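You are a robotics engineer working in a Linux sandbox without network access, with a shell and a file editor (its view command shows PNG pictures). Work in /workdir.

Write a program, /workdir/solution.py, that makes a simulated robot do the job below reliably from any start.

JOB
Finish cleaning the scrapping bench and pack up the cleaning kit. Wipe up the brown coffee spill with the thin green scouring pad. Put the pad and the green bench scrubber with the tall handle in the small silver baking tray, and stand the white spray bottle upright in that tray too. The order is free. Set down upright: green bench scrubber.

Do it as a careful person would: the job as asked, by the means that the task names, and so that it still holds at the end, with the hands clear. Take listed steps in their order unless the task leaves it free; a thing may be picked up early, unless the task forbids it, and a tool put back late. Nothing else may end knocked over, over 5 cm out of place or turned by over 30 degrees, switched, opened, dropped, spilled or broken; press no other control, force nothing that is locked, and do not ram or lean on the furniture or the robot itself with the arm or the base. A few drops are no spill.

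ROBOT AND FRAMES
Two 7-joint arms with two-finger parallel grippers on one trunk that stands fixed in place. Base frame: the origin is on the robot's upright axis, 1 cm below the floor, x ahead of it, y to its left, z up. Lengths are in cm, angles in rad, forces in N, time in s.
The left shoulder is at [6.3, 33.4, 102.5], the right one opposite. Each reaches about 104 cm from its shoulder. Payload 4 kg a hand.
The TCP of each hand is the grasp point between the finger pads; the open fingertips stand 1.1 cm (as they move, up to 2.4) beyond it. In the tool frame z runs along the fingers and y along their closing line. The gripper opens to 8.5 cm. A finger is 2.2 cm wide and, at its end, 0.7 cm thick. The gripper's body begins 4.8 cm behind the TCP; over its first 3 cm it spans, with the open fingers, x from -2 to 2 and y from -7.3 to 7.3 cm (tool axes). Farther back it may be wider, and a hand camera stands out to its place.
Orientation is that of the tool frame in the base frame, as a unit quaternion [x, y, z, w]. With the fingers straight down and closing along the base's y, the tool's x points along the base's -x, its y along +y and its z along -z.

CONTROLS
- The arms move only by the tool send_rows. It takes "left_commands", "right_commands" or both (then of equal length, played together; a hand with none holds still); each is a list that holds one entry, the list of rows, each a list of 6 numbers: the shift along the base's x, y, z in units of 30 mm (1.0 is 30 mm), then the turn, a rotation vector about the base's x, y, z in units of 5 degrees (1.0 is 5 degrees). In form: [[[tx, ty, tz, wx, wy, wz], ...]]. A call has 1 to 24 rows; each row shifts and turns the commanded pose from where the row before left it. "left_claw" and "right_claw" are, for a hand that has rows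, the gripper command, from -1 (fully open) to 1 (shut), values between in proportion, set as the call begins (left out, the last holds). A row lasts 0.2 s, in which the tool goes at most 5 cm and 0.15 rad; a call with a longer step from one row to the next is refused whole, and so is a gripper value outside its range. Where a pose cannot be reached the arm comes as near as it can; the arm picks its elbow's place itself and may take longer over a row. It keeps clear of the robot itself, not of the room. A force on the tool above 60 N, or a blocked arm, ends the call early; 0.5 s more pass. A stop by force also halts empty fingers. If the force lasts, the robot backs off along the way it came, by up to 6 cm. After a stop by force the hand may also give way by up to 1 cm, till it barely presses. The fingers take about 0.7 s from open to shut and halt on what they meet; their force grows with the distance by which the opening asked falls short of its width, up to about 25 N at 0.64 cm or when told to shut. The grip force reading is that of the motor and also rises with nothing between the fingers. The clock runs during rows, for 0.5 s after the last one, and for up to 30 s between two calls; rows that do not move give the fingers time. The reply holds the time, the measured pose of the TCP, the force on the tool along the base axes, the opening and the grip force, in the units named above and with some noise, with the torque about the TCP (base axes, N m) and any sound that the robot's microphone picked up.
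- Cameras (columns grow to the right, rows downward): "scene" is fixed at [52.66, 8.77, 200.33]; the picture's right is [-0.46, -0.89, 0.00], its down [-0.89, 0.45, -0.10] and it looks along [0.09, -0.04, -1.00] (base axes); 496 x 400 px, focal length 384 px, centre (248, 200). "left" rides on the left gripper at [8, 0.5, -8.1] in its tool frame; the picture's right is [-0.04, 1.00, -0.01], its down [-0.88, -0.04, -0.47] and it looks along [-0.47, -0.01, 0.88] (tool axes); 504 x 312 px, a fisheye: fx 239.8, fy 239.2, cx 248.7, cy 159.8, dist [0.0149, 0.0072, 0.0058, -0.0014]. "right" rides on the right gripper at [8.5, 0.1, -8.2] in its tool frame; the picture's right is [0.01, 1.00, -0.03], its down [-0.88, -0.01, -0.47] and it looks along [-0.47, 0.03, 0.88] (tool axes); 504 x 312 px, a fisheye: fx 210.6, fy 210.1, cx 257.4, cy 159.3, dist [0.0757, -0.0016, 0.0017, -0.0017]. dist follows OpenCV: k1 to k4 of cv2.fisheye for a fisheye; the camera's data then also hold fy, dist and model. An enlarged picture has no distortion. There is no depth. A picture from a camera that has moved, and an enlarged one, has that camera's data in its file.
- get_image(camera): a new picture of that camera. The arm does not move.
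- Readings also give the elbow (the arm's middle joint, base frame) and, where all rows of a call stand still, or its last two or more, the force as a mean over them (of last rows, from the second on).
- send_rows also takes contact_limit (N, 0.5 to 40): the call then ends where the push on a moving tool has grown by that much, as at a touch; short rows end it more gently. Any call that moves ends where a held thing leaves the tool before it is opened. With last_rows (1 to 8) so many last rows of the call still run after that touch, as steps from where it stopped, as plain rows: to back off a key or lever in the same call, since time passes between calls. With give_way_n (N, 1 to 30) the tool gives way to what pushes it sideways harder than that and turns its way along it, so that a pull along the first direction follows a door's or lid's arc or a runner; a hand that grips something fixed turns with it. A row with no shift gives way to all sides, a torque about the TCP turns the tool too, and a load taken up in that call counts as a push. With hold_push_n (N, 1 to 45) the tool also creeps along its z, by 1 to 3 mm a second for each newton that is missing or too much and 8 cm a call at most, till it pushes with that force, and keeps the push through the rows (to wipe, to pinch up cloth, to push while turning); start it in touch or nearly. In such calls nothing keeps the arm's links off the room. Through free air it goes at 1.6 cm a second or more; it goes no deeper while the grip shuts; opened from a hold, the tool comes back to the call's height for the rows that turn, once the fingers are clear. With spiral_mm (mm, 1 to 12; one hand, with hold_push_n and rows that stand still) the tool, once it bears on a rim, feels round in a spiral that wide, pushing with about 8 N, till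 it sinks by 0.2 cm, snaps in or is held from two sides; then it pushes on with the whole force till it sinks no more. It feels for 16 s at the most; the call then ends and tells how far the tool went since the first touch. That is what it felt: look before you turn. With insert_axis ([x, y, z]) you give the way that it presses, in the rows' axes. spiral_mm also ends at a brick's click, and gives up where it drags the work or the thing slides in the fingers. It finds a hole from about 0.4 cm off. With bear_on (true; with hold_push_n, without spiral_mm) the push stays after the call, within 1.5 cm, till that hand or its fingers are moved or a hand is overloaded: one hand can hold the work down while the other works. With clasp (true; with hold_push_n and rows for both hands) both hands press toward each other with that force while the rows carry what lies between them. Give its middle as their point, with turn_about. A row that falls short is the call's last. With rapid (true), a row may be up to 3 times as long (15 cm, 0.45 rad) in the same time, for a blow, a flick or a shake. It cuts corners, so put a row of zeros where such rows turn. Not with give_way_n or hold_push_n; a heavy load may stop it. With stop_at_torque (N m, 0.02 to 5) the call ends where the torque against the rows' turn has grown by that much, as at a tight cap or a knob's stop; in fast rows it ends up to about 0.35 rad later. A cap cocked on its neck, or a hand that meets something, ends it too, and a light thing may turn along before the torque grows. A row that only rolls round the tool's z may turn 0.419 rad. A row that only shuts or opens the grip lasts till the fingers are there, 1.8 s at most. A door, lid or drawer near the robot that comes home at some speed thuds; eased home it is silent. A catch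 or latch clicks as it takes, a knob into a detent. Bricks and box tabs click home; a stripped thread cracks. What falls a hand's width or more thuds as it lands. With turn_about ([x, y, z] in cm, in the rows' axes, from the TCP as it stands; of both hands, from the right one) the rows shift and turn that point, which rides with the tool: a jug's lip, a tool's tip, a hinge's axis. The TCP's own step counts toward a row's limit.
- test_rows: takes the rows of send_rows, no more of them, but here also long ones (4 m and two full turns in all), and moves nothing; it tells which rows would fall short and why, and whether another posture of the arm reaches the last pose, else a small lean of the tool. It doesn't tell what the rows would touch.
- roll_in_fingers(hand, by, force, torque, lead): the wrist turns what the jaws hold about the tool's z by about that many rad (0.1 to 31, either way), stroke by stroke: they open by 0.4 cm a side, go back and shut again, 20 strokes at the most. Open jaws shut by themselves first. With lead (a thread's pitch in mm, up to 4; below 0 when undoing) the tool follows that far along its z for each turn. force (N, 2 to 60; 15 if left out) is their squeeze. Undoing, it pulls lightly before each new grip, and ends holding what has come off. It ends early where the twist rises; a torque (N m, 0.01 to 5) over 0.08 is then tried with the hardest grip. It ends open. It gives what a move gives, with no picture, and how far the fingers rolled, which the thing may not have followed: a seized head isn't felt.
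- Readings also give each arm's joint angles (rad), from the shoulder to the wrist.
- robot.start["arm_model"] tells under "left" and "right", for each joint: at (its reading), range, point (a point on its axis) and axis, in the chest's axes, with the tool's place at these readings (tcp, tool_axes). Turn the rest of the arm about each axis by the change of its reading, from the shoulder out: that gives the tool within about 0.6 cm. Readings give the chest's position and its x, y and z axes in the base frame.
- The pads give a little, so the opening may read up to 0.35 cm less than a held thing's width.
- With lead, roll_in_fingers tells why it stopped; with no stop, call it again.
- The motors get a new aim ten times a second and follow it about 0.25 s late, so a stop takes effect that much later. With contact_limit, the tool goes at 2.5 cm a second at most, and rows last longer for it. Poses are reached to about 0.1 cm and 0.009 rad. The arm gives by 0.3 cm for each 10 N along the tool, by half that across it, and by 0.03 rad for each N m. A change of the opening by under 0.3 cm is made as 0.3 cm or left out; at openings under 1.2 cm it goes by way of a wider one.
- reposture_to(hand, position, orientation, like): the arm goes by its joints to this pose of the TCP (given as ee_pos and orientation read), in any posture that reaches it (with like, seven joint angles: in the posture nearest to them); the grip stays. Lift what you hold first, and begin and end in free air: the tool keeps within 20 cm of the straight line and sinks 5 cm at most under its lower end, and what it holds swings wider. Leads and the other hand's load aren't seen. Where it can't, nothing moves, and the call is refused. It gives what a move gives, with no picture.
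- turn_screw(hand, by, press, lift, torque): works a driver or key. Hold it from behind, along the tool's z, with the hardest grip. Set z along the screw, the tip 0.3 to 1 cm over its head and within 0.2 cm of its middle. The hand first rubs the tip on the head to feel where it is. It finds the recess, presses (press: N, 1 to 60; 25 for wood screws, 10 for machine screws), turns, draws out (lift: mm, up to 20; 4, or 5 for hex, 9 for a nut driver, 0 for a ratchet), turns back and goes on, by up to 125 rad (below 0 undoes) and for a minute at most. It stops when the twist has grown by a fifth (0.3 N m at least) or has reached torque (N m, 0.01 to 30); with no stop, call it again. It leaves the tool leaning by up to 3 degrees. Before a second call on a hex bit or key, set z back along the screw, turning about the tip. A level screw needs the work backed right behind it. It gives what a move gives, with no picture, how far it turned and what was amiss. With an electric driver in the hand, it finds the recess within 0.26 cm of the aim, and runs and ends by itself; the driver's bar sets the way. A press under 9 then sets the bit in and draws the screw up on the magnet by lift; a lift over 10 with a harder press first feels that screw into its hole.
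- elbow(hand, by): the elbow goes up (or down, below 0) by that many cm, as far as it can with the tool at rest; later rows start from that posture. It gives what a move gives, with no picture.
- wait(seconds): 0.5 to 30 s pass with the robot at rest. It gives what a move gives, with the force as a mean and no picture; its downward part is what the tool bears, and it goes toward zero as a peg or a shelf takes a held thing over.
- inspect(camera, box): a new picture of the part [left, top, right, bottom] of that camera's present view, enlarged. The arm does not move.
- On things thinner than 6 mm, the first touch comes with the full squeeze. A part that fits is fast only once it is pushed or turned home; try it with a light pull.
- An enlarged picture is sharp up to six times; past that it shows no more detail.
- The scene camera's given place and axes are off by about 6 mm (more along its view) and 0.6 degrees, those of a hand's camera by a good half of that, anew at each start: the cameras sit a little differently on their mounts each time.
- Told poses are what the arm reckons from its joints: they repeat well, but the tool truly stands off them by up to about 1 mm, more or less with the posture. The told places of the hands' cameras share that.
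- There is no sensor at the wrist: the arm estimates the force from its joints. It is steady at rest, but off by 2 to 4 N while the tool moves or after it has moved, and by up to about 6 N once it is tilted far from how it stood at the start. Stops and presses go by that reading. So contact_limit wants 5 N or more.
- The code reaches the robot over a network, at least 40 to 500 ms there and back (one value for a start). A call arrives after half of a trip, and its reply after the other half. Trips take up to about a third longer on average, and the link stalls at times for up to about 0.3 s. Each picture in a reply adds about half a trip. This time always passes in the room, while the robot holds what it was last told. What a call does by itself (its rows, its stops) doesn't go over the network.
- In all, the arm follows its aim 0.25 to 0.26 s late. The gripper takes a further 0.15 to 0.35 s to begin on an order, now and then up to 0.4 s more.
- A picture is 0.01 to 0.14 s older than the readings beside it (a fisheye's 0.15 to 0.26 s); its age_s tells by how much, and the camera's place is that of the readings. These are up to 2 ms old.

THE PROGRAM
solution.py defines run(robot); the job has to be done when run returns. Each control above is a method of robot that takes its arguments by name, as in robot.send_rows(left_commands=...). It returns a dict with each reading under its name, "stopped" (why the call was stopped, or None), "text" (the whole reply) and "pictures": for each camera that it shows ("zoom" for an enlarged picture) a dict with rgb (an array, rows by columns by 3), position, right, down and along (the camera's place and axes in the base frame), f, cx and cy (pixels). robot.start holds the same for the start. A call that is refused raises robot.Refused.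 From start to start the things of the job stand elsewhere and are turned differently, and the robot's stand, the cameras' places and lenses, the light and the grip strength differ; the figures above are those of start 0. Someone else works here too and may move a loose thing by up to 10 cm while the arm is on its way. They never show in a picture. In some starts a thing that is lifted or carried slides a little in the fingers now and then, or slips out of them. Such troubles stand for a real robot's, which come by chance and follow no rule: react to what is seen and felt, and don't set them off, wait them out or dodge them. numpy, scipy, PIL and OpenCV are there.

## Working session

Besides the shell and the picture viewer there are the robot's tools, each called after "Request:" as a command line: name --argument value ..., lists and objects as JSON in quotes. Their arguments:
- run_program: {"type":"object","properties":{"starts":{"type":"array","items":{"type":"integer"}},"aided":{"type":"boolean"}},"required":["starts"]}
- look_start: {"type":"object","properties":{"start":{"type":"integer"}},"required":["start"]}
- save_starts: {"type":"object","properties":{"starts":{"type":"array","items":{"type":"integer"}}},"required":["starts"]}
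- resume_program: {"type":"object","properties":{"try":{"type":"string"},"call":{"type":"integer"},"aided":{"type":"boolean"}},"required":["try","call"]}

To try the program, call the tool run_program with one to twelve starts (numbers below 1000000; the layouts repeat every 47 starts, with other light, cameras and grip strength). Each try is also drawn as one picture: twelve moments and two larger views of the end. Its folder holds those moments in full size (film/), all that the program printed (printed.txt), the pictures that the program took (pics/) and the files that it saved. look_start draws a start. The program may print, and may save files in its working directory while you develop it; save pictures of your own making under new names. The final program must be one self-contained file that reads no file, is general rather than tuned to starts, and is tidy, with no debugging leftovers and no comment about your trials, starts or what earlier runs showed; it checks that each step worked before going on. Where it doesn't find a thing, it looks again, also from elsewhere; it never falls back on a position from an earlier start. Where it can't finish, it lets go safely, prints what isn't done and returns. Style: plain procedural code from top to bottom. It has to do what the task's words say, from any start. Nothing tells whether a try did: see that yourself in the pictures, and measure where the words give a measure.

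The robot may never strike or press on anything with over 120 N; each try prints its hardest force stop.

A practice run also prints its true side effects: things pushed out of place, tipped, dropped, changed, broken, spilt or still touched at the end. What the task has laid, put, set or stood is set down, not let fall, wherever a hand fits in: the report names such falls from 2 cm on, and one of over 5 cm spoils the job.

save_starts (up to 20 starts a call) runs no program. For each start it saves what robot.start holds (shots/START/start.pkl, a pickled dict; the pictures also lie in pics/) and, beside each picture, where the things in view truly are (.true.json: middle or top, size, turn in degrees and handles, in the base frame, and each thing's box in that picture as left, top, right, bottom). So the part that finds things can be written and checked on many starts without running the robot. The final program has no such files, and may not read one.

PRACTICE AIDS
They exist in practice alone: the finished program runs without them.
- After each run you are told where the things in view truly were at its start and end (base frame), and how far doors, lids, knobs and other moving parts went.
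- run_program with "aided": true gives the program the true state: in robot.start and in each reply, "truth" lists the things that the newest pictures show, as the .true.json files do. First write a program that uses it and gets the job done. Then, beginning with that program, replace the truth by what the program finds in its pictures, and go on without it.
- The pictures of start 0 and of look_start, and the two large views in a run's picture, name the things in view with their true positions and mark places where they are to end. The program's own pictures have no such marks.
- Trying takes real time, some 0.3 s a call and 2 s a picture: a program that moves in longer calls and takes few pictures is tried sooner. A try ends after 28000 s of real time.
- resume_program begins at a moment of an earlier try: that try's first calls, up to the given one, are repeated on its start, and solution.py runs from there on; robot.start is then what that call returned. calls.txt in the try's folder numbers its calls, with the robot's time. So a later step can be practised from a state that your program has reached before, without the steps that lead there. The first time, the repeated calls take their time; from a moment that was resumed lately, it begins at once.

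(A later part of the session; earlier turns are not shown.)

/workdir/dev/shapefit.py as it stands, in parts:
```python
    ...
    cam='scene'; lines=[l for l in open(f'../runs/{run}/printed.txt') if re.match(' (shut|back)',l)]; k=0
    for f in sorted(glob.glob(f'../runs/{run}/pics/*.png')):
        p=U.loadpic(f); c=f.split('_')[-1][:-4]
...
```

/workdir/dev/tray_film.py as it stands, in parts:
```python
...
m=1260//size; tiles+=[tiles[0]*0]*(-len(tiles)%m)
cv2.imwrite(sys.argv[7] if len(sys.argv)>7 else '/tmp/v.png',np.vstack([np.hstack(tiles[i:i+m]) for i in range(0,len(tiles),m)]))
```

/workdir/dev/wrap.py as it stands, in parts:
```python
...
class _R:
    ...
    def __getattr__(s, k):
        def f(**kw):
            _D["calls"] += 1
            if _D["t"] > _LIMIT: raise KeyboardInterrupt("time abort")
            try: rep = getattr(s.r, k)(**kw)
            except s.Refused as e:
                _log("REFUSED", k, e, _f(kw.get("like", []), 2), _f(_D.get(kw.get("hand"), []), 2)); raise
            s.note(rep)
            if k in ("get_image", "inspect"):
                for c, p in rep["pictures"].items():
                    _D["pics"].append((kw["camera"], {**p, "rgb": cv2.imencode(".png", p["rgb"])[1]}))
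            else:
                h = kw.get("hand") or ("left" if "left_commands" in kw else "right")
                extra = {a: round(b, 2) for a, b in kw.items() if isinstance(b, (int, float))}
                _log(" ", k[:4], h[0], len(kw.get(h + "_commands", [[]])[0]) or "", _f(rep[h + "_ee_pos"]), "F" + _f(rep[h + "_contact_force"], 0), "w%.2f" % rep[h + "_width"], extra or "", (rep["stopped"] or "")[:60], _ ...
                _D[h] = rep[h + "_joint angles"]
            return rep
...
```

View /workdir/runs/038_start4702/film.png

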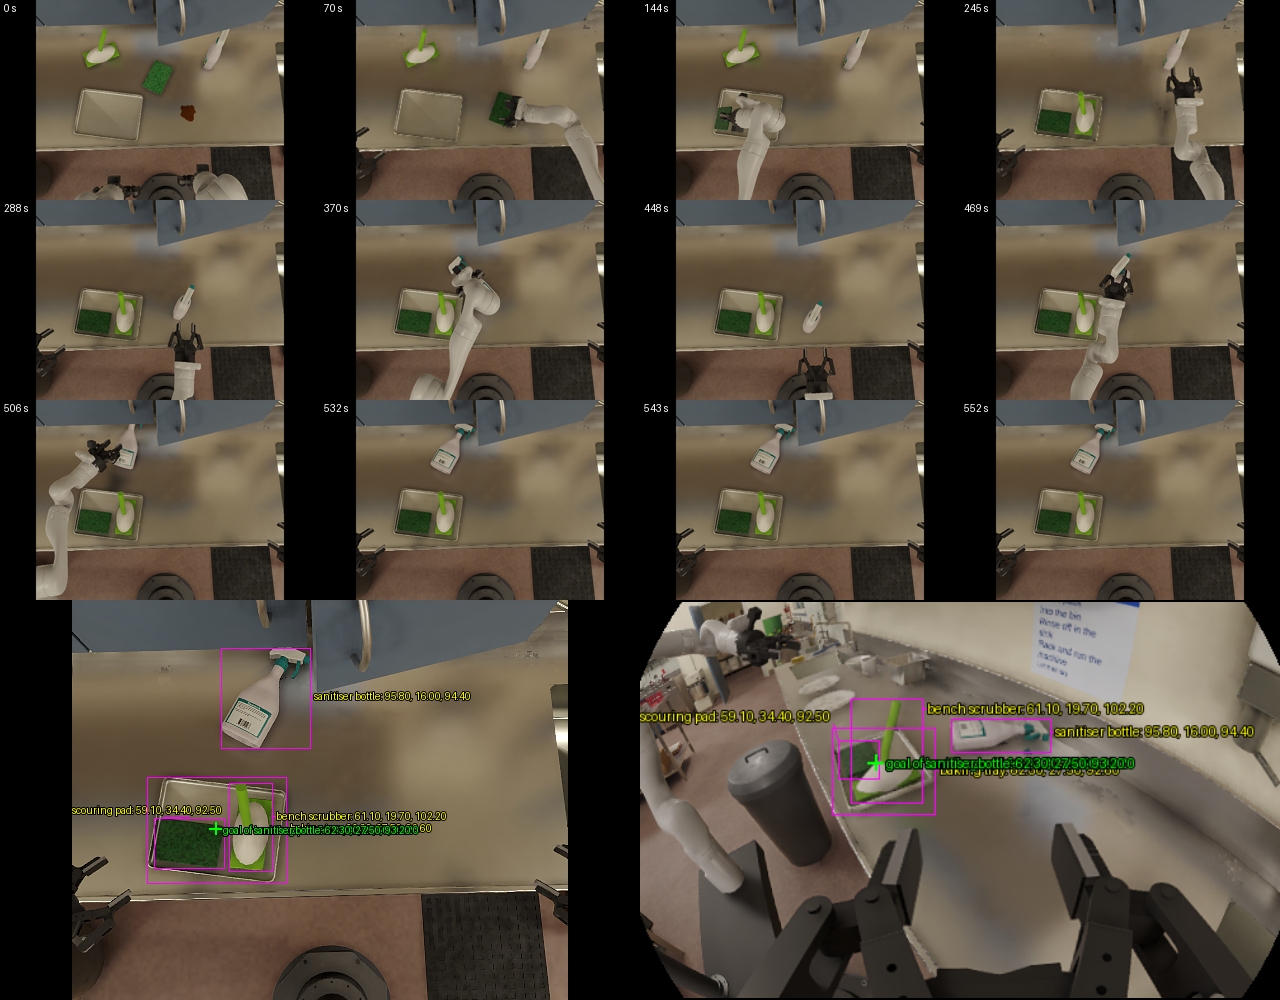

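```bash
cd /workdir; sed -n 1055,1532p solution.py
```

```text
def packed(world, name):
    return stands(world, name) and wall_gaps(world, name, spot_of(world["poses"][name])).min() > -0.8


def packing_cost(world, name, spots):
    """How tight these spots in the tray are, with the best places for the things that are still to come."""
    def tightness(thing, at):
        cost = unease(wall_gaps(world, thing, at), 2.5).sum(-1)
        return cost + sum(unease(foot_gap(thing, at, other, spot_of(world["poses"][other])), 2.5) for other in there)

    there = [other for other in PARTS if other != name and over_tray(world, world["poses"][other])]
    coming = [other for other in PARTS if other != name and other not in there]
    choices = combinations(*[np.arange(18)] * len(coming))
    layout = {name: spots[:, None], **{other: along_walls(world, other, [1.2])[choice, 0]
                                       for other, choice in zip(coming, choices)}}
    cost = sum(tightness(thing, at) for thing, at in layout.items())
    cost = cost + sum(unease(foot_gap(one, layout[one], other, layout[other]), 2.5)
                      for one in layout for other in layout if one < other)
    return 2 * cost.min(1)


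def along_walls(world, name, margins):
    """Spots in the tray's corners, by its walls and in its middle, lengthwise and crosswise, at each margin."""
    tray = world["poses"]["tray"]
    end, side, crosswise, end_margin, side_margin = combinations((-1, 0, 1), (-1, 0, 1), (0, 1), margins, margins)
    x = end * (TRAY_ROOM[0] - np.take(FEET[name], crosswise) - end_margin)
    y = side * (TRAY_ROOM[1] - np.take(FEET[name], 1 - crosswise) - side_margin)
    return spot_of(tray @ frame(np.column_stack([x, y, 0 * x]), turn("z", 90 * crosswise[:, None]))).reshape(18, -1, 3)


def tray_places(world, name):
    """Poses for a thing in the tray, each either way round, and their costs."""
    spots = along_walls(world, name, [0.5, 0.8, 1.2] if name == "pad" else [0.5, 0.8, 1.1, 1.4, 1.8, 2.4])
    costs = packing_cost(world, name, spots.reshape(-1, 3)).reshape(spots.shape[:2])
    chosen = cheapest(costs.min(1), 12)
    spots = spots[chosen, costs.argmin(1)[chosen]]
    return on_bench(world, np.vstack([spots, spots + 180 * UP]), TRAY_FLOOR), np.tile(costs.min(1)[chosen], 2)


def on_edge_grid(world, depths, yaws, step):
    """Poses at these depths behind the bench's edge, all along the stretch of it where the work is."""
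    depth, sideways, yaw = combinations(depths, np.arange(*world["stretch"], step), yaws)
    poses = world["poses"]["bench"] @ frame(np.column_stack([depth, sideways, 0 * yaw]), turn("z", yaw[:, None]))
    return on_bench(world, spot_of(poses))


def foot_crowding(world, name, spots, wanted):
    return sum(unease(foot_gap(name, spots, other, spot_of(world["poses"][other])) - wanted / 6, wanted)
               for other in FEET if other != name)


def bench_places(world, name):
    """Free poses on the bench, off the pad's way and handy for both arms, and their costs."""
    poses = on_edge_grid(world, np.arange(12, 50, 6), np.arange(0, 360, 30), 6)
    spots = spot_of(poses)
    costs = foot_crowding(world, name, spots, 12.0)
    if not packed(world, "pad"):
        pad, bench = spot_of(world["poses"]["pad"]), world["poses"]["bench"]
        via = world["spill"].mean(0) if len(world["spill"]) else pad
        way = dense([pad, via, via - offsets_from(bench, via)[0] * bench[:3, 0]], 3.0)
        costs += unease(length((spots[:, None] - way)[..., :2]).min(1) - 15, 15)
    costs += sum(((length(poses[:, :3, 3] - arm["shoulder"]) - 70) / 12) ** 2 for arm in world["arms"].values())
    chosen = cheapest(costs, 72)
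    return poses[chosen], costs[chosen]


# ---------------------------------------------------------------- planning to carry the scrubber and the bottle

def grips_for(name, fallen=False):
    """Tool poses in a thing's frame from which to hold it, and their costs; a fallen thing is held from more sides."""
    if name == "bottle":
        holds = [(angle, *hold[2:]) for hold in (FALLEN_NECK_HOLDS if fallen else NECK_HOLDS)
                 for angle in np.arange(-180, 180, 7.5) if hold[0] <= abs(angle) <= hold[1]]
        azimuth, height, pitch, short, costs = np.array(holds).T
        grips = backed(frame(height[:, None] * UP, aim(azimuth, pitch)), short[:, None])
    else:
        azimuth, pitch = combinations(np.arange(0, 360, 10), np.arange(-45, 61, 15) if fallen else (8, 20, 35, 50))
        fingers = aim(azimuth, pitch)[:, :, 2]
        closing = np.cross(fingers, HANDLE_AXIS)
        across = length(closing)
        closing /= across[:, None]
        points = HANDLE_TOP - np.interp(across, (0.65, 0.85), (4.0, 6.5))[:, None] * HANDLE_AXIS
        axes = np.stack([np.cross(closing, fingers), closing, fingers], -1)
        grips = backed(frame(points, axes), 1.15 if fallen else 0.2)
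        grips, costs = grips[across > 0.65], (((pitch - 20) / 30) ** 2 + 8 * (1 - across))[across > 0.65]
    if fallen:
        return np.concatenate([grips, grips @ frame(rotation=turn("z", 180))]), np.append(costs, costs + 10)
    return grips, costs


def within_strength(arm, name, joints):
    """The tool poses, nearer to the shoulder if need be, at which the arm can lift what it has gripped."""
    tools = chain(arm, joints)[2]
    lacking = np.maximum(1.0 - spare_torque(arm, joints, WEIGHTS[name]), 0)
    return shifted(tools, 2.4 * lacking[..., None] * heading(bearing(arm["shoulder"] - tools[..., :3, 3])))


def way_out(name, tools):
    """The direction in which a hand leaves a standing thing: backward, but not upward under the bottle's head."""
    back = -tools[..., :3, 2]
    return np.where((name == "bottle") & (back[..., 2:] > 0), heading(bearing(back)), back)


def arrival_costs(world, hand, name, tools, costs):
    """The costs, with those added of holding a thing at these tool poses and of drawing the open hand back."""
    joints, there = stance(world, hand, tools, CLEAR_WIDTH, [name])
    costs = costs + there + unease(spare_torque(world["arms"][hand], joints, WEIGHTS[name]), 2.5)
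    chosen, totals = cheapest(costs, 150), np.full(len(tools), 2 * BLOCKED)
    away = shifted(tools[chosen], RETREAT * way_out(name, tools[chosen]))
    totals[chosen] = costs[chosen] + stance(world, hand, away, CLEAR_WIDTH, [name])[1]
    return totals


def carrying_costs(world, hand, name, joints, ways, grips):
    """The joint angles and the cost at each tool pose of each way, with a thing held in that way's grip."""
    trail, costs = along(world, hand, joints, ways, 3.0, [name])
    carried = ways @ np.linalg.inv(grips)[:, None]
    costs += crowding(world, hand, placed(carried, world["models"][name]["skin"]), 0, [name, "bench", "tray", "pad"])
    return trail, costs + np.clip(4 - offsets_from(world["poses"]["bench"], spot_of(carried))[..., 0], 0, 10)


def plan_way(world, hand, name, joints, grips, costs, places):
    """Of the holds that these joint angles have on a thing, the best one, with its low way to the best place."""
    arm, (poses, place_costs) = world["arms"][hand], places
    hold, place = combinations(np.arange(len(grips)), np.arange(len(poses)))
    starts, ends = chain(arm, joints)[2][hold], poses[place] @ grips[hold]
    costs = costs[hold] + place_costs[place] + np.sqrt(apart(starts, ends))
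    chosen = cheapest(arrival_costs(world, hand, name, ends, costs), 16)
    if not len(chosen):
        return None
    chosen, detour = combinations(chosen, np.arange(len(DETOURS)))
    hold, place, starts, ends, costs = (values[chosen] for values in (hold, place, starts, ends, costs))
    upright = on_bench(world, spot_of(starts @ np.linalg.inv(grips[hold])), CARRYING_HEIGHT) @ grips[hold]
    lifted = shifted(upright, (starts - upright)[:, :3, 3] * (1, 1, 0))
    over = at_height(ends, lifted[:, 2:3, 3])
    aside = DETOURS[detour, :1] * heading(DETOURS[detour, 1])
    stops = shifted(between(lifted, over, 5)[:, [0, 3, 4]], aside[:, None] * [[1], [1], [0]])
    stops = np.concatenate([lifted[:, None], stops], 1)
    ways = np.concatenate([lifted[:, None], between(stops[:, :-1], stops[:, 1:], 10).reshape(-1, 30, 4, 4)], 1)
    trail, way_costs = carrying_costs(world, hand, name, joints[hold], ways, grips[hold])
    way_costs += unease(spare_torque(arm, trail, WEIGHTS[name]) + 0.5, 1.5)
    leaving = shifted(ends[:, None], np.linspace(0, RETREAT * way_out(name, ends), 4, axis=1))
    costs += way_costs[:, 1:].max(1) + 2 * way_costs[:, 1:].mean(1) + DETOURS[detour, 0] / 6
    costs += along(world, hand, trail[:, -1], leaving, CLEAR_WIDTH, [name])[1].max(1)
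    best = costs.argmin()
    plan = {"cost": costs[best], "hold": hold[best], "place": poses[place[best]], "stops": stops[best]}
    return plan if plan["cost"] < BLOCKED else None


def best_plan(plans):
    return min(filter(None, plans), key=lambda plan: plan["cost"], default=None)


def approaches(world, hand, name, grips, liking):
    """For each hold on a thing: the joint angles in front of it and at it, and the cost of closing in.

    After troubles in a row, chance enters the costs so that other holds get their turn.
    """
    tools, width = world["poses"][name] @ grips, CLEAR_WIDTH
    joints, costs = stance(world, hand, backed(tools, STAND_OFF), width)
    trail, entering = along(world, hand, joints, between(backed(tools, STAND_OFF), tools, 4), width, [name])
    costs += liking + entering.max(1) + 3 * np.sqrt(np.abs(joints - joints_now(world, hand)).max(1))
    return joints, trail[:, -1], costs + RANDOM.uniform(0, 15 * max(world["troubles"] - 1, 0), len(costs))


def plan_carry(world, name, places):
    """The hand, hold and way that bring a thing to one of the places best, or None."""
    (grips, liking), plans = grips_for(name), []
    tools = world["poses"][name] @ grips
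    for hand in HANDS:
        joints, gripping, costs = approaches(world, hand, name, grips, liking)
        drawn = within_strength(world["arms"][hand], name, gripping)
        trail, drawing = along(world, hand, gripping, between(tools, drawn, 2), 3.0, [name])
        distance = length((drawn - tools)[:, :3, 3])
        drawing = drawing.max(1) + foot_crowding(world, name, spot_of(drawn @ np.linalg.inv(grips)), 3.0)
        costs += distance + (distance > 0.5) * drawing
        chosen = cheapest(costs, 50)
        if len(chosen) and len(places[0]):
            plan = plan_way(world, hand, name, trail[chosen, -1], grips[chosen], costs[chosen], places)
            best = plan and chosen[plan["hold"]]
            plans.append(plan and {**plan, "name": name, "hand": hand, "joints": joints[best], "grip": grips[best]})
    return best_plan(plans)


def supposing(world, name, pose):
    return {**world, "poses": {**world["poses"], name: pose}}


def stopovers(world, name, goals):
    """Free poses on the bench from which a hand can take a thing on to one of the goals, and their costs."""
    (poses, costs), (grips, liking) = bench_places(world, name), grips_for(name)
    onward = np.full(len(poses), BLOCKED)
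    for hand in HANDS:
        arriving = arrival_costs(world, hand, name, (goals[0][:, None] @ grips).reshape(-1, 4, 4),
                                 (goals[1][:, None] + liking).ravel()).reshape(-1, len(grips)).min(0, initial=BLOCKED)
        for grip in cheapest(arriving, 8):
            onward = np.minimum(onward, arrival_costs(world, hand, name, poses @ grips[grip], arriving[grip]))
    return poses, costs + onward


def plan_packing(world, name, goals):
    """The best way to carry a thing to one of the goals, if need be with a stop for taking a new hold; or None."""
    plan = plan_carry(world, name, goals)
    if plan:
        return {**plan, "places": tray_places, "goal": plan["place"]}
    poses, costs = stopovers(world, name, goals)
    for _ in range(3):
        plan = plan_carry(world, name, (poses, costs))
        if plan is None:
            break
        onward = plan_carry(supposing(world, name, plan["place"]), name, goals)
        if onward:
            return {**plan, "cost": plan["cost"] + onward["cost"], "places": bench_places, "goal": onward["place"]}
        costs = costs + BLOCKED * (apart(poses, plan["place"]) < 12)
    return None


def plan_both(world):
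    """The best first carry when both tall things are still to be packed, counting what it leaves for the second."""
    plans = []
    for first, second in (TALL, TALL[::-1]):
        poses, costs = tray_places(world, first)
        for _ in range(4):
            plan = plan_packing(world, first, (poses, costs))
            if plan is None or plans and plan["cost"] + 25 > best_plan(plans)["cost"]:
                break
            costs = costs + BLOCKED * (length((poses - plan["goal"])[:, :3, 3]) < 4)
            later = supposing(world, first, plan["goal"])
            rest = plan_packing(later, second, tray_places(later, second))
            plans.append({**plan, "cost": plan["cost"] + (rest["cost"] if rest else BLOCKED)})
    return best_plan(plans)


def low_path(world, name, goal, count):
    """Poses that lead a thing to a goal while its lowest point stays down."""
    pose, skin = world["poses"][name], world["models"][name]["skin"]
    poses, floor = between(pose, goal, count), placed(pose, skin)[:, 2].min() + 0.6
    return shifted(poses, (floor - placed(poses, skin)[..., 2].min(-1))[..., None] * UP)


def raising_goals(world, name, shoulder):
    """Poses to which a fallen thing can be brought, upright or else only nearer to a shoulder, and their costs."""
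    pose, skin = world["poses"][name], world["models"][name]["skin"]
    swing, drawn = combinations(np.arange(-150, 151, 30), (0, 6, 12, 20, 28))
    shift = drawn[:, None] * heading(bearing(shoulder - pose[:3, 3]))
    neck = frame(placed(pose, [15 * UP])[0])
    upright = on_bench(world, spot_of(pose) + shift + swing[:, None] * UP)
    lying = neck @ frame(shift, turn("z", swing[:, None] / 3)) @ np.linalg.inv(neck) @ pose
    goals = np.concatenate([upright, lying[drawn > 0]])
    costs = np.append(np.abs(swing) / 20 + drawn / 2, (150 + np.abs(swing) / 10 - 2 * drawn)[drawn > 0])
    swept = placed(low_path(world, name, goals, 8), skin)
    brushing = unease(box_gaps(world, "tray", swept).min((0, 3)) - 1.0, 2.0)
    brushing = worsening(brushing).max(1) + brushing[:, -1]
    depth = offsets_from(world["poses"]["bench"], swept[:, -1].mean(1))[:, 0]
    return goals, costs + (np.append(drawn, drawn[drawn > 0]) > 0) * (brushing + unease(depth - 8, 8))


def plan_raising(world, name):
    """The hand, hold and goal with which a fallen thing is best stood up again or drawn nearer, or None."""
    (grips, liking), plans = grips_for(name, fallen=True), []
    grazing = supposing(world, "bench", shifted(world["poses"]["bench"], -1.1 * UP))
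    for hand, arm in world["arms"].items():
        joints, gripping, costs = approaches(grazing, hand, name, grips, liking)
        goals, goal_costs = raising_goals(world, name, arm["shoulder"])
        hold, goal = combinations(cheapest(costs, 12), cheapest(goal_costs, len(goals)))
        if len(hold):
            ways = low_path(world, name, goals[goal], 10) @ grips[hold, None]
            trail, way_costs = carrying_costs(grazing, hand, name, gripping[hold], ways, grips[hold])
            lifting = unease(spare_torque(arm, trail[:, -1], WEIGHTS[name]), 2.5) * (goals[goal, 2, 2] > 0.99)
            costs = costs[hold] + goal_costs[goal] + worsening(way_costs).max(1) + way_costs[:, 3:].max(1) + lifting
            plans += [{"cost": costs[best], "name": name, "hand": hand, "joints": joints[hold[best]],
                       "grip": grips[hold[best]], "place": goals[goal[best]]} for best in cheapest(costs, 1)]
    return best_plan(plans)


# ---------------------------------------------------------------- carrying the scrubber and the bottle

def holding(world):
    load = world["load"]
    return bool(load) and opening(world, load["hand"]) > HELD_WIDTHS[load["name"]][0]


def shut_on(robot, world, hand, name, pose):
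    """Shut the jaws on a thing at this pose; tells whether they hold it."""
    least, most = HELD_WIDTHS[name]
    if least < set_jaws(robot, world, hand, 0.0) < most:
        world["load"] = {"hand": hand, "name": name, "grip": np.linalg.inv(pose) @ tool_now(world, hand)}
    return bool(world["load"])


def touch_down(robot, world, hand, tool, force):
    """Lower the hand to about this pose, till it bears on something; gives how far above the pose that is."""
    move(robot, world, hand, shifted(tool, 1.3 * UP), step=0.7)
    for _ in range(2):
        move(robot, world, hand, shifted(tool, -1.0 * UP), step=0.25, contact_limit=force)
        above = (tool_now(world, hand) - tool)[2, 3]
        if above < 0.5:
            break
    return above


def draw_back(robot, world, hand, name, way):
    """Draw the open hand back this way and tell whether the thing stays; if it comes along, it is put back."""
    start, pose = tool_now(world, hand), world["poses"][name]
    for distance in (3.5, RETREAT):
        move(robot, world, hand, shifted(start, distance * way), step=distance / 7)
        views = take_views(robot, world, ("scene", hand))
        accept(world, name, fit_freely(world, name, [pose, shifted(pose, distance * way)], views), 0.3)
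        if (world["poses"][name] @ np.linalg.inv(pose) @ start - start)[:3, 3] @ way > distance / 2:
            move(robot, world, hand, start, step=0.7)
            world["poses"][name] = pose
            return False
    return True


def let_go(robot, world):
    """Leave a held thing where it rests.

    Wide jaws can hook the bottle's trigger and a rising hand its head, so the jaws open little and leave level.
    """
    load, world["load"] = world["load"], {}
    hand, name = load["hand"], load["name"]
    tool, width = tool_now(world, hand), opening(world, hand)
    world["poses"][name] = tool @ np.linalg.inv(load["grip"])
    under_head = name == "bottle" and lean(world["poses"][name]) < 45 and load["grip"][2, 3] < 27.5
    way = way_out(name, tool) if under_head else -tool[:3, 2]
    sinking = np.clip(load["grip"][2, 3] - 19.4, 0, 1.2)
    for wider, lower in RELEASES:
        set_jaws(robot, world, hand, min(width + wider, OPEN))
        move(robot, world, hand, shifted(tool, -(sinking + lower) * under_head * UP), step=0.5)
        if draw_back(robot, world, hand, name, way):
            return
    move(robot, world, hand, shifted(tool, RETREAT * way), step=0.5)
    raise RuntimeError(f"the {name} clings to the fingers")


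def at_fingers(world):
    """Whether the load is the bottle, and that more or less upright within touch of the fingers."""
    name, tool = world["load"]["name"], tool_now(world, world["load"]["hand"])
    return name == "bottle" and lean(world["poses"][name]) < 45 and box_gaps(world, name, tool[:3, 3]).min() < 3.5


def set_upright(robot, world):
    """Let a bottle that hangs or leans at the fingertips down on its foot."""
    load, hand, name = world["load"], world["load"]["hand"], world["load"]["name"]
    for _ in range(3):
        pose, tool = world["poses"][name], tool_now(world, hand)
        upright = on_bench(world, spot_of(pose), TRAY_FLOOR * over_tray(world, pose))
        righting = (upright @ np.linalg.inv(pose) @ tool - tool)[:3, 3]
        if not at_fingers(world) or length(righting) < 0.8:
            return
        sinking = max(clearance(world, name, pose) - clearance(world, name, upright), 0)
        for shift in (-sinking * UP, righting):
            move(robot, world, hand, shifted(tool, shift), step=0.4, contact_limit=15)
        load["grip"] = np.linalg.inv(upright) @ tool_now(world, hand)
        look(robot, world, name)


def favouring(world, plan):
    """The places that a plan chose from, as they are now, with a liking for the one it chose."""
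    poses, costs = plan["places"](world, plan["name"])
    return poses, costs + np.minimum(3 * apart(poses, plan["place"]), 50)


def take_hold(robot, world, plan):
    """Close in on a thing in steps, with a look after each since it may have been moved, and grip it."""
    name, hand = plan["name"], plan["hand"]
    lift_fingers(robot, world)
    set_jaws(robot, world, hand, CLEAR_WIDTH)
    reach_out(robot, world, hand, plan["joints"])
    stand_off = tool_now(world, hand)
    require(look(robot, world, name, FEET), f"the {name} is out of sight")
    require(apart(backed(world["poses"][name] @ plan["grip"], STAND_OFF), stand_off) < 2.5, f"the {name} has moved")
    for distance, tolerance in ((5.0, 2.0), (0.0, 1.3)):
        move(robot, world, hand, backed(world["poses"][name] @ plan["grip"], distance), step=1.0, contact_limit=12)
        if not (look(robot, world, name, cameras=("scene", hand))
                and apart(backed(world["poses"][name] @ plan["grip"], distance), tool_now(world, hand)) < tolerance):
            move(robot, world, hand, stand_off)
            raise RuntimeError(f"the {name} is not where it was")
    if not shut_on(robot, world, hand, name, world["poses"][name]):
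        set_jaws(robot, world, hand, CLEAR_WIDTH)
        move(robot, world, hand, stand_off, step=1.0)
        raise RuntimeError(f"the jaws missed the {name}")


def check_hold(robot, world):
    """See how the load sits in the fingers; a bottle that is about to leave them is put down, if there is room."""
    load, name = world["load"], world["load"]["name"]
    require(holding(world), f"the {name} slipped out of the fingers")
    require(look(robot, world, name, FEET), f"the {name} is out of sight")
    at_tips = at_fingers(world) and length(load["grip"][:2, 3]) > 2.1
    if at_tips and foot_crowding(world, name, spot_of(world["poses"][name]), 1.0) < BLOCKED:
        set_upright(robot, world)
        let_go(robot, world)
        raise RuntimeError("the bottle slid to the fingertips")


def lift(robot, world):
    """Lift the held thing; where it is too heavy at arm's length, it is first drawn nearer."""
    hand, name = world["load"]["hand"], world["load"]["name"]
    arm, height = world["arms"][hand], tool_now(world, hand)[2, 3]
    for _ in range(3):
        drawn = within_strength(arm, name, joints_now(world, hand))
        if apart(drawn, tool_now(world, hand)) > 0.7:
            move(robot, world, hand, shifted(tool_now(world, hand), UP), step=0.5)
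            move(robot, world, hand, at_height(drawn, tool_now(world, hand)[2, 3]), step=0.5)
            check_hold(robot, world)
        move(robot, world, hand, at_height(drawn, height + CARRYING_HEIGHT), step=0.7)
        if not holding(world) or tool_now(world, hand)[2, 3] > height + CARRYING_HEIGHT - 1.0:
            return
        arm["torque"] -= 1.0 + max(spare_torque(arm, joints_now(world, hand), WEIGHTS[name]), 0)
    raise RuntimeError(f"the {hand} arm does not lift the {name}")


def set_down(robot, world, plan):
    """Carry the held thing to its place, seeing every so often that it hangs right, and stand it there."""
    load, hand, name = world["load"], world["load"]["hand"], world["load"]["name"]
    for count in range(14):
        check_hold(robot, world)
        way = plan_way(world, hand, name, joints_now(world, hand)[None], load["grip"][None], np.zeros(1),
                       favouring(world, plan))
        require(way, f"there is no way to carry the {name}")
        tool, stops, over = tool_now(world, hand), way["stops"], way["stops"][-1]
        if apart(over, tool) > 1.5 + count / 6:
            stops = [tool, at_height(tool, max(tool[2, 3], stops[0, 2, 3])), *stops]
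            path = np.concatenate(list(map(steps, stops[:-1], stops[1:], (0.7, 0.7, 2.0, 2.0, 2.0))))
            follow(robot, world, hand, np.array_split(path, len(path) // ROWS_BETWEEN_LOOKS + 1)[0])
            continue
        move(robot, world, hand, over, step=0.7)
        above = touch_down(robot, world, hand, way["place"] @ load["grip"], 5)
        require(holding(world), f"the {name} slipped out of the fingers")
        if above < 0.7 or look(robot, world, name) and stands(world, name):
            let_go(robot, world)
            return
        move(robot, world, hand, over, step=0.7)
    raise RuntimeError(f"the {name} does not come down on its place")


def carry(robot, world, plan):
    take_hold(robot, world, plan)
    lift(robot, world)
    set_down(robot, world, plan)


def set_aside(robot, world, names):
    """Carry the first of these things that a hand can take to a free place on the bench."""
    plan = next(filter(None, (plan_carry(world, name, bench_places(world, name)) for name in names)), None)
    require(plan, f"no hand can take the {names[0]}")
    carry(robot, world, {**plan, "places": bench_places})


def stand_up(robot, world, names):
    """Stand one of these fallen things up on the bench, or draw it nearer for that."""
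    plan = best_plan([plan_raising(world, name) for name in names])
    require(plan, f"no hand can raise the {names[0]}")
    take_hold(robot, world, plan)
    name, hand, grip = plan["name"], plan["hand"], world["load"]["grip"]
    follow(robot, world, hand, low_path(world, name, plan["place"], 48) @ grip)
    if lean(plan["place"]) < LEVEL:
        set_down(robot, world, {**plan, "places": bench_places})
    else:
        move(robot, world, hand, shifted(tool_now(world, hand), -0.4 * UP))
        let_go(robot, world)


def pack_tall(robot, world, names):
    """Bring one of these things on toward the tray; if the other tall one bars that, it is taken out again."""
    plan = plan_both(world) if len(names) == 2 else plan_packing(world, names[0], tray_places(world, names[0]))
    if plan:
        carry(robot, world, plan)
    else:
        set_aside(robot, world, RANDOM.permutation([name for name in TALL if [name] != names]).tolist())


# ---------------------------------------------------------------- sliding the pad
```

```bash
cd /workdir; ls dev dev/src; cat dev/build.sh; awk '{printf "%s:%s:%s ", $1,$2,substr($4,1,3)}' runs/038_start4702/calls.txt | cut -c1500-
```

```text
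dev:
again.py
base0.py
build.sh
calib.pkl
col.py
depth.py
drop.py
ed.py
ends.py
errs.py
f.sh
final_029.py
grasptab.py
hang.py
head0.py
holds.py
kin0.py
layouts.pkl
lg.sh
lib0.py
m0.png
m1.png
m_a.txt
m_b.txt
mk.sh
mock.py
mock0.py
mont.py
res.py
rr.py
shapefit.py
slips.py
sol.py
src
src_bak_0645
src_bak_0920
survey.pkl
survey_tail.py
t1.py
t10.py
t11.py
t12.py
t13.py
t14.py
t15.py
t16.py
t17.py
t18.py
t19.py
t2.py
t20.py
t21.py
t3.py
t4.py
t5.py
t6.py
t7.py
t8.py
t9.py
tq.py
trayF.npy
tray_film.py
trayprof.pkl
util.py
vis0.py
vis1.py
vis2.py
vis3.py
vis4.py
vis5.py
wrap.py

dev/src:
00_head.py
05_shapes.py
10_geometry.py
20_arms.py
25_calls.py
30_room.py
40_travel.py
50_cameras.py
55_things.py
57_lines.py
58_look.py
60_places.py
62_carry.py
65_slide.py
70_pad.py
90_run.py
#!/bin/sh
cd /workdir/dev
cat src/*.py > sol.py
if [ "$1" = dev ]; then cat sol.py wrap.py > ../solution.py; else cp sol.py ../solution.py; fi
python -c "import sys; sys.path.insert(0,'/workdir'); import solution"
15.6:get 120:217.3:sen 121:217.7:get 122:217.8:get 123:221.3:rep 124:225.3:rep 125:229.2:rep 126:230.5:sen 127:231.0:get 128:231.1:get 129:231.2:get 130:236.8:sen 131:240.8:rep 132:244.9:rep 133:245.2:get 134:245.4:get 135:245.5:get 136:252.2:sen 137:252.6:get 138:252.7:get 139:255.7:sen 140:256.1:get 141:256.3:get 142:258.2:sen 143:261.0:sen 144:261.4:get 145:261.5:get 146:261.6:get 147:266.8:sen 148:267.1:get 149:267.2:get 150:267.3:get 151:273.8:sen 152:274.1:get 153:274.2:get 154:274.3:get 155:277.1:sen 156:278.8:sen 157:281.4:sen 158:282.5:sen 159:283.4:sen 160:285.6:sen 161:286.0:get 162:286.1:get 163:287.8:sen 164:288.2:get 165:288.3:get 166:291.7:rep 167:296.1:rep 168:299.8:rep 169:300.9:sen 170:301.3:get 171:301.4:get 172:301.5:get 173:308.6:rep 174:312.6:rep 175:315.7:rep 176:316.1:get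 177:316.2:get 178:316.3:get 179:322.8:sen 180:323.1:get 181:323.3:get 182:326.3:sen 183:326.7:get 184:326.8:get 185:328.8:sen 186:330.7:sen 187:332.8:wai 188:333.1:get 189:333.4:get 190:333.5:get 191:341.7:sen 192:346.0:rep 193:349.7:rep 194:352.5:rep 195:353.9:sen 196:354.2:get 197:354.3:get 198:354.5:get 199:361.9:rep 200:365.7:rep 201:369.5:rep 202:369.9:get 203:370.0:get 204:370.1:get 205:375.9:sen 206:376.3:get 207:376.4:get 208:379.1:sen 209:379.5:get 210:379.6:get 211:381.5:sen 212:386.9:sen 213:392.2:sen 214:392.6:get 215:392.7:get 216:392.9:get 217:397.0:sen 218:397.4:get 219:397.5:get 220:397.6:get 221:402.0:sen 222:402.4:get 223:402.5:get 224:402.6:get 225:405.7:sen 226:407.3:sen 227:409.3:sen 228:411.3:sen 229:412.0:sen 230:414.0:sen 231:414.3:get 232:414.4:get 233:416.1:sen 234:416.5:get 235:416.6:get 236:421.8:rep 237:427.4:rep 238:431.2:rep 239:432.4:sen 240:432.7:get 241:432.8:get 242:432.9:get 243:438.7:rep 244:443.4:rep 245:447.7:rep 246:448.1:get 247:448.2:get 248:448.3:get 249:454.7:sen 250:455.2:get 251:455.3:get 252:458.5:sen 253:458.8:get 254:458.9:get 255:460.9:sen 256:462.9:sen 257:463.2:get 258:463.4:get 259:463.5:get 260:468.7:sen 261:469.1:get 262:469.2:get 263:469.4:get 264:474.9:sen 265:475.4:get 266:475.5:get 267:475.6:get 268:479.8:sen 269:481.9:wai 270:482.2:get 271:482.4:get 272:482.5:get 273:491.2:sen 274:495.0:rep 275:498.1:rep 276:499.6:sen 277:500.0:get 278:500.1:get 279:500.2:get 280:506.1:rep 281:506.4:get 282:506.6:get 283:506.7:get 284:513.1:sen 285:513.4:get 286:513.5:get 287:516.6:sen 288:516.9:get 289:517.1:get 290:520.5:sen 291:524.2:rep 292:524.6:get 293:524.7:get 294:524.9:get 295:532.0:get 296:532.1:get 297:532.2:get 298:534.9:get 299:535.0:get 300:535.1:get 301:537.8:get 302:537.9:get 303:538.0:get 304:540.5:get 305:540.6:get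 306:540.7:get 307:543.3:get 308:543.5:get 309:543.6:get 310:546.2:get 311:546.3:get 312:546.4:get 313:549.0:get 314:549.1:get 315:549.3:get 316:552.0:get 317:552.1:get 318:552.2:get 
```

```bash
cd /workdir; cat > dev/seq.py <<'E'
"""seq.py run call,call,... [cams]: the pictures taken from these calls on."""
import sys,cv2,glob,numpy as np
d='/workdir/runs/'+sys.argv[1]; calls=eval(sys.argv[2]); cams=sys.argv[3].split(',') if len(sys.argv)>3 else ['scene','left']
lines=[l.split() for l in open(d+'/calls.txt')]
imgs=[int(l[0]) for l in lines if l[3] in('get_image','inspect')]
files=[f for f in sorted(glob.glob(d+'/pics/*.png')) if not f.split('/')[-1].startswith('000')]
tiles=[]
for c in calls:
    for k in range(3):
        if c+k not in imgs: break
        f=files[imgs.index(c+k)]
        if not any(x in f.split('/')[-1] for x in cams): continue
        im=cv2.resize(cv2.imread(f),(330,240),interpolation=cv2.INTER_AREA)
        cv2.putText(im,f'{c+k} '+f.split('/')[-1][:-4],(3,16),0,.5,(0,255,255),1); tiles.append(im)
tiles+=[tiles[0]*0]*(-len(tiles)%4)
cv2.imwrite('/tmp/v.png',np.vstack([np.hstack(tiles[i:i+4]) for i in range(0,len(tiles),4)]))
E
python dev/seq.py 038_start4702 "(183,188,253,257,261,265,270,288)" scene,left; cat dev/wrap.py; cat dev/lg.sh; sed -n 1,110p solution.py
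```

```text
# ================================================================ DEV WRAPPER (logging only)
import pickle as _pk, traceback as _tb
_run = run; _LIMIT = 800
_D = {"truth": {}, "log": [], "shots": [], "world": None, "t": 0.0, "pics": [], "calls": 0}
def _log(*a):
    _D["log"].append("%4d %6.1f " % (_D["calls"], _D["t"]) + " ".join(str(x) for x in a))
def _f(v, p=1): return "[" + " ".join("%.*f" % (p, x) for x in np.ravel(v)) + "]"
def _err(name, pose):
    t = _D["truth"].get(name)
    if not t or "yaw" not in t: return "no truth"
    h = {"pad": 0.45, "tray": 1.0, "scrubber": 10.2, "bottle": 13.5}[name]
    c = placed(pose, [(-0.3 if name == "bottle" else 0, 0, h)])[0]
    return "err %s yaw %.1f lean %.1f/%s" % (_f(c - t["centre"]), wrap(spot_of(pose)[2] - t["yaw"], 180 if name in ("pad", "tray") else 360), lean(pose), t.get("tilt"))
def _inhand(rep):
    w = _D["world"]
    if not w or not w["load"]: return ""
    t, h = _D["truth"].get(w["load"]["name"]), w["load"]["hand"]
    if not t: return ""
    T = tool_now({"readings": rep}, h)
    return "in%s z%.1f tilt%s" % (_f(placed(np.linalg.inv(T), [t["centre"]])[0]), t["centre"][2] - w["setup"][18], t.get("tilt"))
class _R:
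    def __init__(s, r): s.r = r; s.start = r.start; s.Refused = r.Refused; s.note(r.start)
    def note(s, rep):
        for t in rep.get("truth", []) or []:
            n = t["name"].split()[-1]
            if "centre" in t:
                o, w = _D["truth"].get(n), _D["world"]; _D["truth"][n] = t
                if o and w and n in FEET and n != w["load"].get("name") and not (n == "pad" and w["pressing"]) and length(np.subtract(o["centre"], t["centre"])) > 0.35:
                    _log("MOVED", n, _f(np.subtract(t["centre"], o["centre"])), t.get("tilt"))
        _D["t"] = rep.get("t", _D["t"])
    def __getattr__(s, k):
        def f(**kw):
            _D["calls"] += 1
            if _D["t"] > _LIMIT: raise KeyboardInterrupt("time abort")
            try: rep = getattr(s.r, k)(**kw)
            except s.Refused as e:
                _log("REFUSED", k, e, _f(kw.get("like", []), 2), _f(_D.get(kw.get("hand"), []), 2)); raise
            s.note(rep)
            if k in ("get_image", "inspect"):
                for c, p in rep["pictures"].items():
                    _D["pics"].append((kw["camera"], {**p, "rgb": cv2.imencode(".png", p["rgb"])[1]}))
            else:
                h = kw.get("hand") or ("left" if "left_commands" in kw else "right")
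                extra = {a: round(b, 2) for a, b in kw.items() if isinstance(b, (int, float))}
                _log(" ", k[:4], h[0], len(kw.get(h + "_commands", [[]])[0]) or "", _f(rep[h + "_ee_pos"]), "F" + _f(rep[h + "_contact_force"], 0), "w%.2f" % rep[h + "_width"], extra or "", (rep["stopped"] or "")[:60], _inhand(rep))
                _D[h] = rep[h + "_joint angles"]
            return rep
        return f
def _wrap(name, after=None):
    g = globals()[name]
    def f(*a, **kw):
        if after is None: _log(name, *[x if isinstance(x, str) else x.__name__ for x in a if isinstance(x, str) or type(x) is type(_log)])
        out = g(*a, **kw)
        if after: after(out, *a)
        return out
    f.__name__ = name
    globals()[name] = f
def _state(w): return _pk.loads(_pk.dumps({k: ({a: b for a, b in v.items() if a != "pictures"} if k == "readings" else v) for k, v in w.items() if k != "models"}))
def _views(out, robot, w, *a):
    _D["world"] = w
    _D["shots"].append({"world": _state(w), "pics": _D["pics"], "truth": dict(_D["truth"]), "t": _D["t"], "call": _D["calls"]}); _D["pics"] = []
    _log("views #%d" % (len(_D["shots"]) - 1), len(out))
def _fit(out, *a): _D.setdefault("fits", []).append(out)
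def _loc(out, w, name, views, *a):
    fits = _D.pop("fits", [])
    m = "m%.2f" % max(fits, key=lambda x: x["evidence"])["match"] if fits else ""
    _log("   ", name, "OK" if out else "NOT FOUND", m, *([_f(spot_of(w["poses"][name])), _err(name, w["poses"][name])] if name in w["poses"] else []))
def _locl(out, w, views, *a): _loc(out, w, w["load"]["name"], views)
for _n in ("wipe_spill", "pack_pad", "pinch_pad", "lay_pad", "take_hold", "set_down", "press_pad", "drag", "slide_pad", "survey", "let_go", "stand_up", "step_away", "nudge_pad", "set_aside", "set_upright"):
    if _n in globals(): _wrap(_n)
_wrap("take_views", _views); _wrap("fit", _fit); _wrap("locate", _loc); _wrap("locate_fallen", _loc); _wrap("draw_back", lambda out, r, w, h, n, way: _loc(out, w, n, None))
_print = print
def print(*a):
    _log("PRINT", *a); _print("%.0f" % _D["t"], *a)
def run(robot):
    t0 = time.process_time()
    if not robot.start.get('pictures'):
        robot.start['pictures']=robot.get_image(camera='scene')['pictures']; _log('resumed')
    try: _run(_R(robot))
    except BaseException:
        _log(_tb.format_exc()); _print(_tb.format_exc()[-400:] if "Keyb" not in _tb.format_exc() else _tb.format_exc()[-12:])
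    finally:
        _print("t %.0f cpu %.0f" % (_D["t"], time.process_time() - t0))
        open("log.txt", "w").write("\n".join(_D["log"]) + "\n"); _pk.dump(_D["shots"], open("shots.pkl", "wb"))
#!/bin/sh
# lg.sh run from to : compact log (drops side locates that are fine and idle repostures)
python - "$@" <<'P'
import sys,re,glob
f=glob.glob(f'/workdir/runs/{sys.argv[1]}/log.txt')[0]; a,b=(int(sys.argv[2]),int(sys.argv[3])) if len(sys.argv)>3 else (0,9999)
first=False; out=[]; last={}
for l in open(f):
    p=l.split()
    if not p or not p[0].isdigit(): print(l.rstrip()); continue
    if not a<=int(p[0])<=b: continue
    if p[2]=='views': first=True; v=p[3]; continue
    if p[2] in('pad','tray','scrubber','bottle'):
        m=re.search(r'err \[(.*?)\] yaw (\S+)',l); bad='NOT' in l or not m or max(abs(float(x)) for x in m[1].split())>.7 or abs(float(m[2]))>3
        if first or bad: print('   ',v,' '.join(p[2:]).replace('lean 0.0/0','').replace('OK ',''))
        first=False; continue
    if p[2]=='repo':
        pos=[round(float(x)) for x in re.search(r'\[(.*?)\]',l)[1].split()]
        if last.get(p[3])!=pos or 'stop' in l: print(p[0],'repo',p[3],*pos,l[l.index('stop'):].strip() if 'stop' in l else '')
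        last[p[3]]=pos; continue
    print(p[0],re.sub(r'stopped in row (\d+) \(\w+ hand\): the ',r'STOP\1 ',' '.join(p[2:])).replace("contact_limit","cl").replace("'",""))
P
"""Wipe up the spill with the scouring pad, then pack the pad, the scrubber and the bottle into the tray.

The pad is wider than the jaws open. It is slid under the fingertips over the spill and on to the
bench's front edge, pinched there and laid in the tray. The scrubber is carried by its handle and the
bottle by its neck. Lengths are in cm; angles are in degrees, except for joints and rotation vectors.
"""
import time

import cv2
import numpy as np
from scipy import ndimage
from scipy.linalg import block_diag
from scipy.spatial import ConvexHull
from scipy.spatial.transform import Rotation

HANDS = ("left", "right")
CAMERAS = ("scene", "left", "right")
TALL = ("bottle", "scrubber")
OTHER = {"left": "right", "right": "left"}
UP = np.array([0.0, 0.0, 1.0])
GRID = np.stack(np.meshgrid(np.arange(-10.0, 140.0), np.arange(-135.0, 135.0), 0.0, indexing="ij"), -1)[:, :, 0]
RANDOM = np.random.default_rng(0)

OPEN = 8.5
LEAST_ELBOW_BEND = 0.15
ROLL_JOINT_RESERVE = 0.2
BLOCKED = 1000.0
HOVER = 4.0
STAND_OFF = 13.0
RETREAT = 10.0
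CARRYING_HEIGHT = 4.4
ROWS_BETWEEN_LOOKS = 13
# How far, and toward which bearing, the middle of a carry may leave the straight line.
DETOURS = np.array([(0, 0)] + [(far, angle + 3 * far) for far in (9, 19) for angle in range(0, 360, 60)])
LOOKOUT_SIDE = 85
ROUNDS = 20
STROKE = 22.0
SLIDE_STEP = 0.28
PINCH_WIDTH = 3.8
LAYING_WIDTH = 4.0
HANDLE_TOP = np.array([-6.87, 0.0, 19.6])
HANDLE_AXIS = np.array([-0.41, 0.0, 0.91])
CLEAR_WIDTH = 6.0
# How much wider and lower the jaws go to get off a thing, try after try.
RELEASES = [(1.6, 0.0), (1.6, 1.0), (0.8, 1.5), (OPEN, 1.5)]
# Weights in N: of the things, and of the arm as it bears on its elbow, its wrist and its TCP.
WEIGHTS = {"scrubber": 2.5, "bottle": 8.0}
ARM_WEIGHTS = np.array([19.4, 19.0, 11.4])
SHOULDER_TORQUE = 34.3
HELD_WIDTHS = {"pad": (0.2, 1.4), "scrubber": (1.2, 3.2), "bottle": (1.5, 5.2)}
RUBBING = np.array([(3, 2, 0), (-3, 2, 0), (3, -2, 0), (-3, -2, 0), (3, 0, 0), (-3, 0, 0)])
PAD_THICKNESS = 0.9
PAD_BEHIND_EDGE = 2.2
TRAY_FLOOR = 0.35
TRAY_HEIGHT = 2.0
# Half length and half width of each foot, and of the room inside the tray.
FEET = {"pad": (7.5, 5.0), "scrubber": (8.5, 4.1), "bottle": (5.4, 2.9), "tray": (15.0, 11.0)}
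TRAY_ROOM = np.array([14.3, 10.3])
# Holds on the bottle's neck that keep the fingers under its trigger: the least and the most angle between the
# hand's side and the trigger's, the height, the tool's pitch, how far the TCP stays short of the neck, and a cost.
NECK_HOLDS = [(140, 180, 19.1, 0, 0.25, 0), (140, 180, 19.1, 10, 0.25, 0.5),
              (80, 135, 18.3, 0, 0.95, 3), (95, 135, 18.3, 10, 0.95, 3), (70, 100, 18.2, -8, 0.95, 4),
              (30, 65, 18.0, -16, 0.95, 9), (10, 25, 17.5, -8, 0.95, 7), (0, 10, 17.7, -8, 0.95, 4)]
FALLEN_NECK_HOLDS = [(45 + max(pitch, 0) * 0.7, 140, 18.8, pitch, 0.95, abs(pitch) / 8) for pitch in range(-42, 50, 13)]
# A thing counts as level up to one lean and as fallen from another; the ways in which it may have tipped.
LEVEL = 4.5
FALLEN = 9.0
TIPPINGS = [(92, 0), (-92, 0), (60, 0), (-60, 0), (22, 0), (-22, 0), (0, 20), (0, -20), (0, -90)]
USUAL_BENCH_HEIGHT = 92.0
PICTURE_AGE = 0.3
SETTLING_TIME = 1.5
# How far off the setup may be at first: each camera's shift and turn on its mount, then the bench's height.
SETUP_SPREAD = np.append(np.repeat([0.7, 0.01, 0.35, 0.006, 0.35, 0.006], 3), 3.0)
SETUP_DRIFT = np.append(0.03 * SETUP_SPREAD[:18], 0.01)

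# Boxes (lowest corner, highest corner) to keep clear of, each in its owner's frame. A thing's frame
# lies under the middle of its foot; the bench's lies on its front edge, with x toward the wall.
BOXES = {
    "robot": [((-8, -3, 70), (-2, 3, 220)), ((-9, -47, 0), (18, 47, 75)), ((-99, -200, 0), (-26, 200, 220)),
              ((1, 27.5, 70), (11.5, 39, 107.5)), ((1, -39, 70), (11.5, -27.5, 107.5))],
    "bench": [((0, -200, -99), (70, 200, 0)), ((60, -200, 0), (99, 200, 99)), ((51, -200, 29), (99, 200, 99)),
              ((8, -200, 52), (99, 200, 130))],
    "tray": [((-15, -11, 0), (-14, 11, 2)), ((14, -11, 0), (15, 11, 2)),
             ((-15, -11, 0), (15, -10, 2)), ((-15, 10, 0), (15, 11, 2))],
    "pad": [((-7.5, -5, 0), (7.5, 5, 0.9))],
    "scrubber": [((-8.5, -4.1, 0), (8.5, 4.1, 4)), ((-4.5, -1.1, 4), (0.3, 1.1, 13)),
                 ((-8, -1.1, 13), (-3, 1.1, 20.5))],
    "bottle": [((-5.25, -2.9, 0), (5.25, 2.9, 15)), ((-5.85, -1.6, 15), (3.9, 1.6, 27))],
}
CUPBOARD = ((33, -200, 53), (99, 200, 130))

# Balls round the arm: (share of the way along the bone, radius), and (x, y, z, radius) in the tool frame.
UPPER_ARM_BALLS = np.array([(0.4, 5.3), (0.6, 5.3), (0.8, 5.8), (1.0, 7.0)])
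FOREARM_BALLS = np.array([(0.22, 6.0), (0.42, 4.8), (0.6, 4.3), (0.8, 5.0), (1.0, 5.7)])
HAND_BALLS = np.array([(0, 0, -25.5, 5.0), (0, 0, -20.5, 4.2), (0, 0, -16, 4.6), (0, 0, -12, 4.3), (0, 0, -8.3, 4.1),
                       (5.8, 2.3, -15.5, 2.9), (5.8, -2.3, -15.5, 2.9), (8.4, 0, -9.3, 2.4), (-4.4, 0, -9.8, 2.5)])

# What the things look like: convex parts of one colour, each wrapped round level sections
# (z, middle x, half length, half width, roundness from 0 for a rectangle to 1 for an ellipse).
PARTS = {
    "pad": [("green", [(0, 0, 7.35, 4.9, 0), (0.85, 0, 7.35, 4.9, 0)])],
    "scrubber": [("lime", [(0, 0, 8.45, 3.95, 0), (0.7, 0, 8.45, 3.95, 0)]),
                 ("white", [(0.9, 0, 7.45, 4.15, 1), (1.8, 0, 6.85, 3.6, 1), (5.7, -0.4, 1.85, 1.05, 1)]),
                 ("lime", [(5.7, -1.25, 1.0, 1.05, 1), (8.8, -2, 1.1, 1.07, 1)]),
                 ("lime", [(8.8, -2, 1.1, 1.07, 1), (19.6, -6.87, 1.1, 1.07, 1), (20.25, -6.35, 0.3, 0.6, 1)])],
    "bottle": [("white", [(0.3, 0, 5.2, 2.8, 0.8), (9.3, 0, 5.35, 2.9, 0.8), (11.9, 0, 4.6, 2.55, 0.8),
                          (18.4, 0, 1.35, 1.35, 1)]),
               ("teal", [(20.8, 0, 1.6, 1.6, 1), (22.6, 0, 1.6, 1.6, 1)]),
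               ("teal", [(20.1, -4.1, 0.28, 0.56, 0), (22, -4.35, 0.33, 0.56, 0)]),
               ("teal", [(22, -4.35, 0.33, 0.56, 0), (24.45, -3.75, 0.36, 0.56, 0)]),
```

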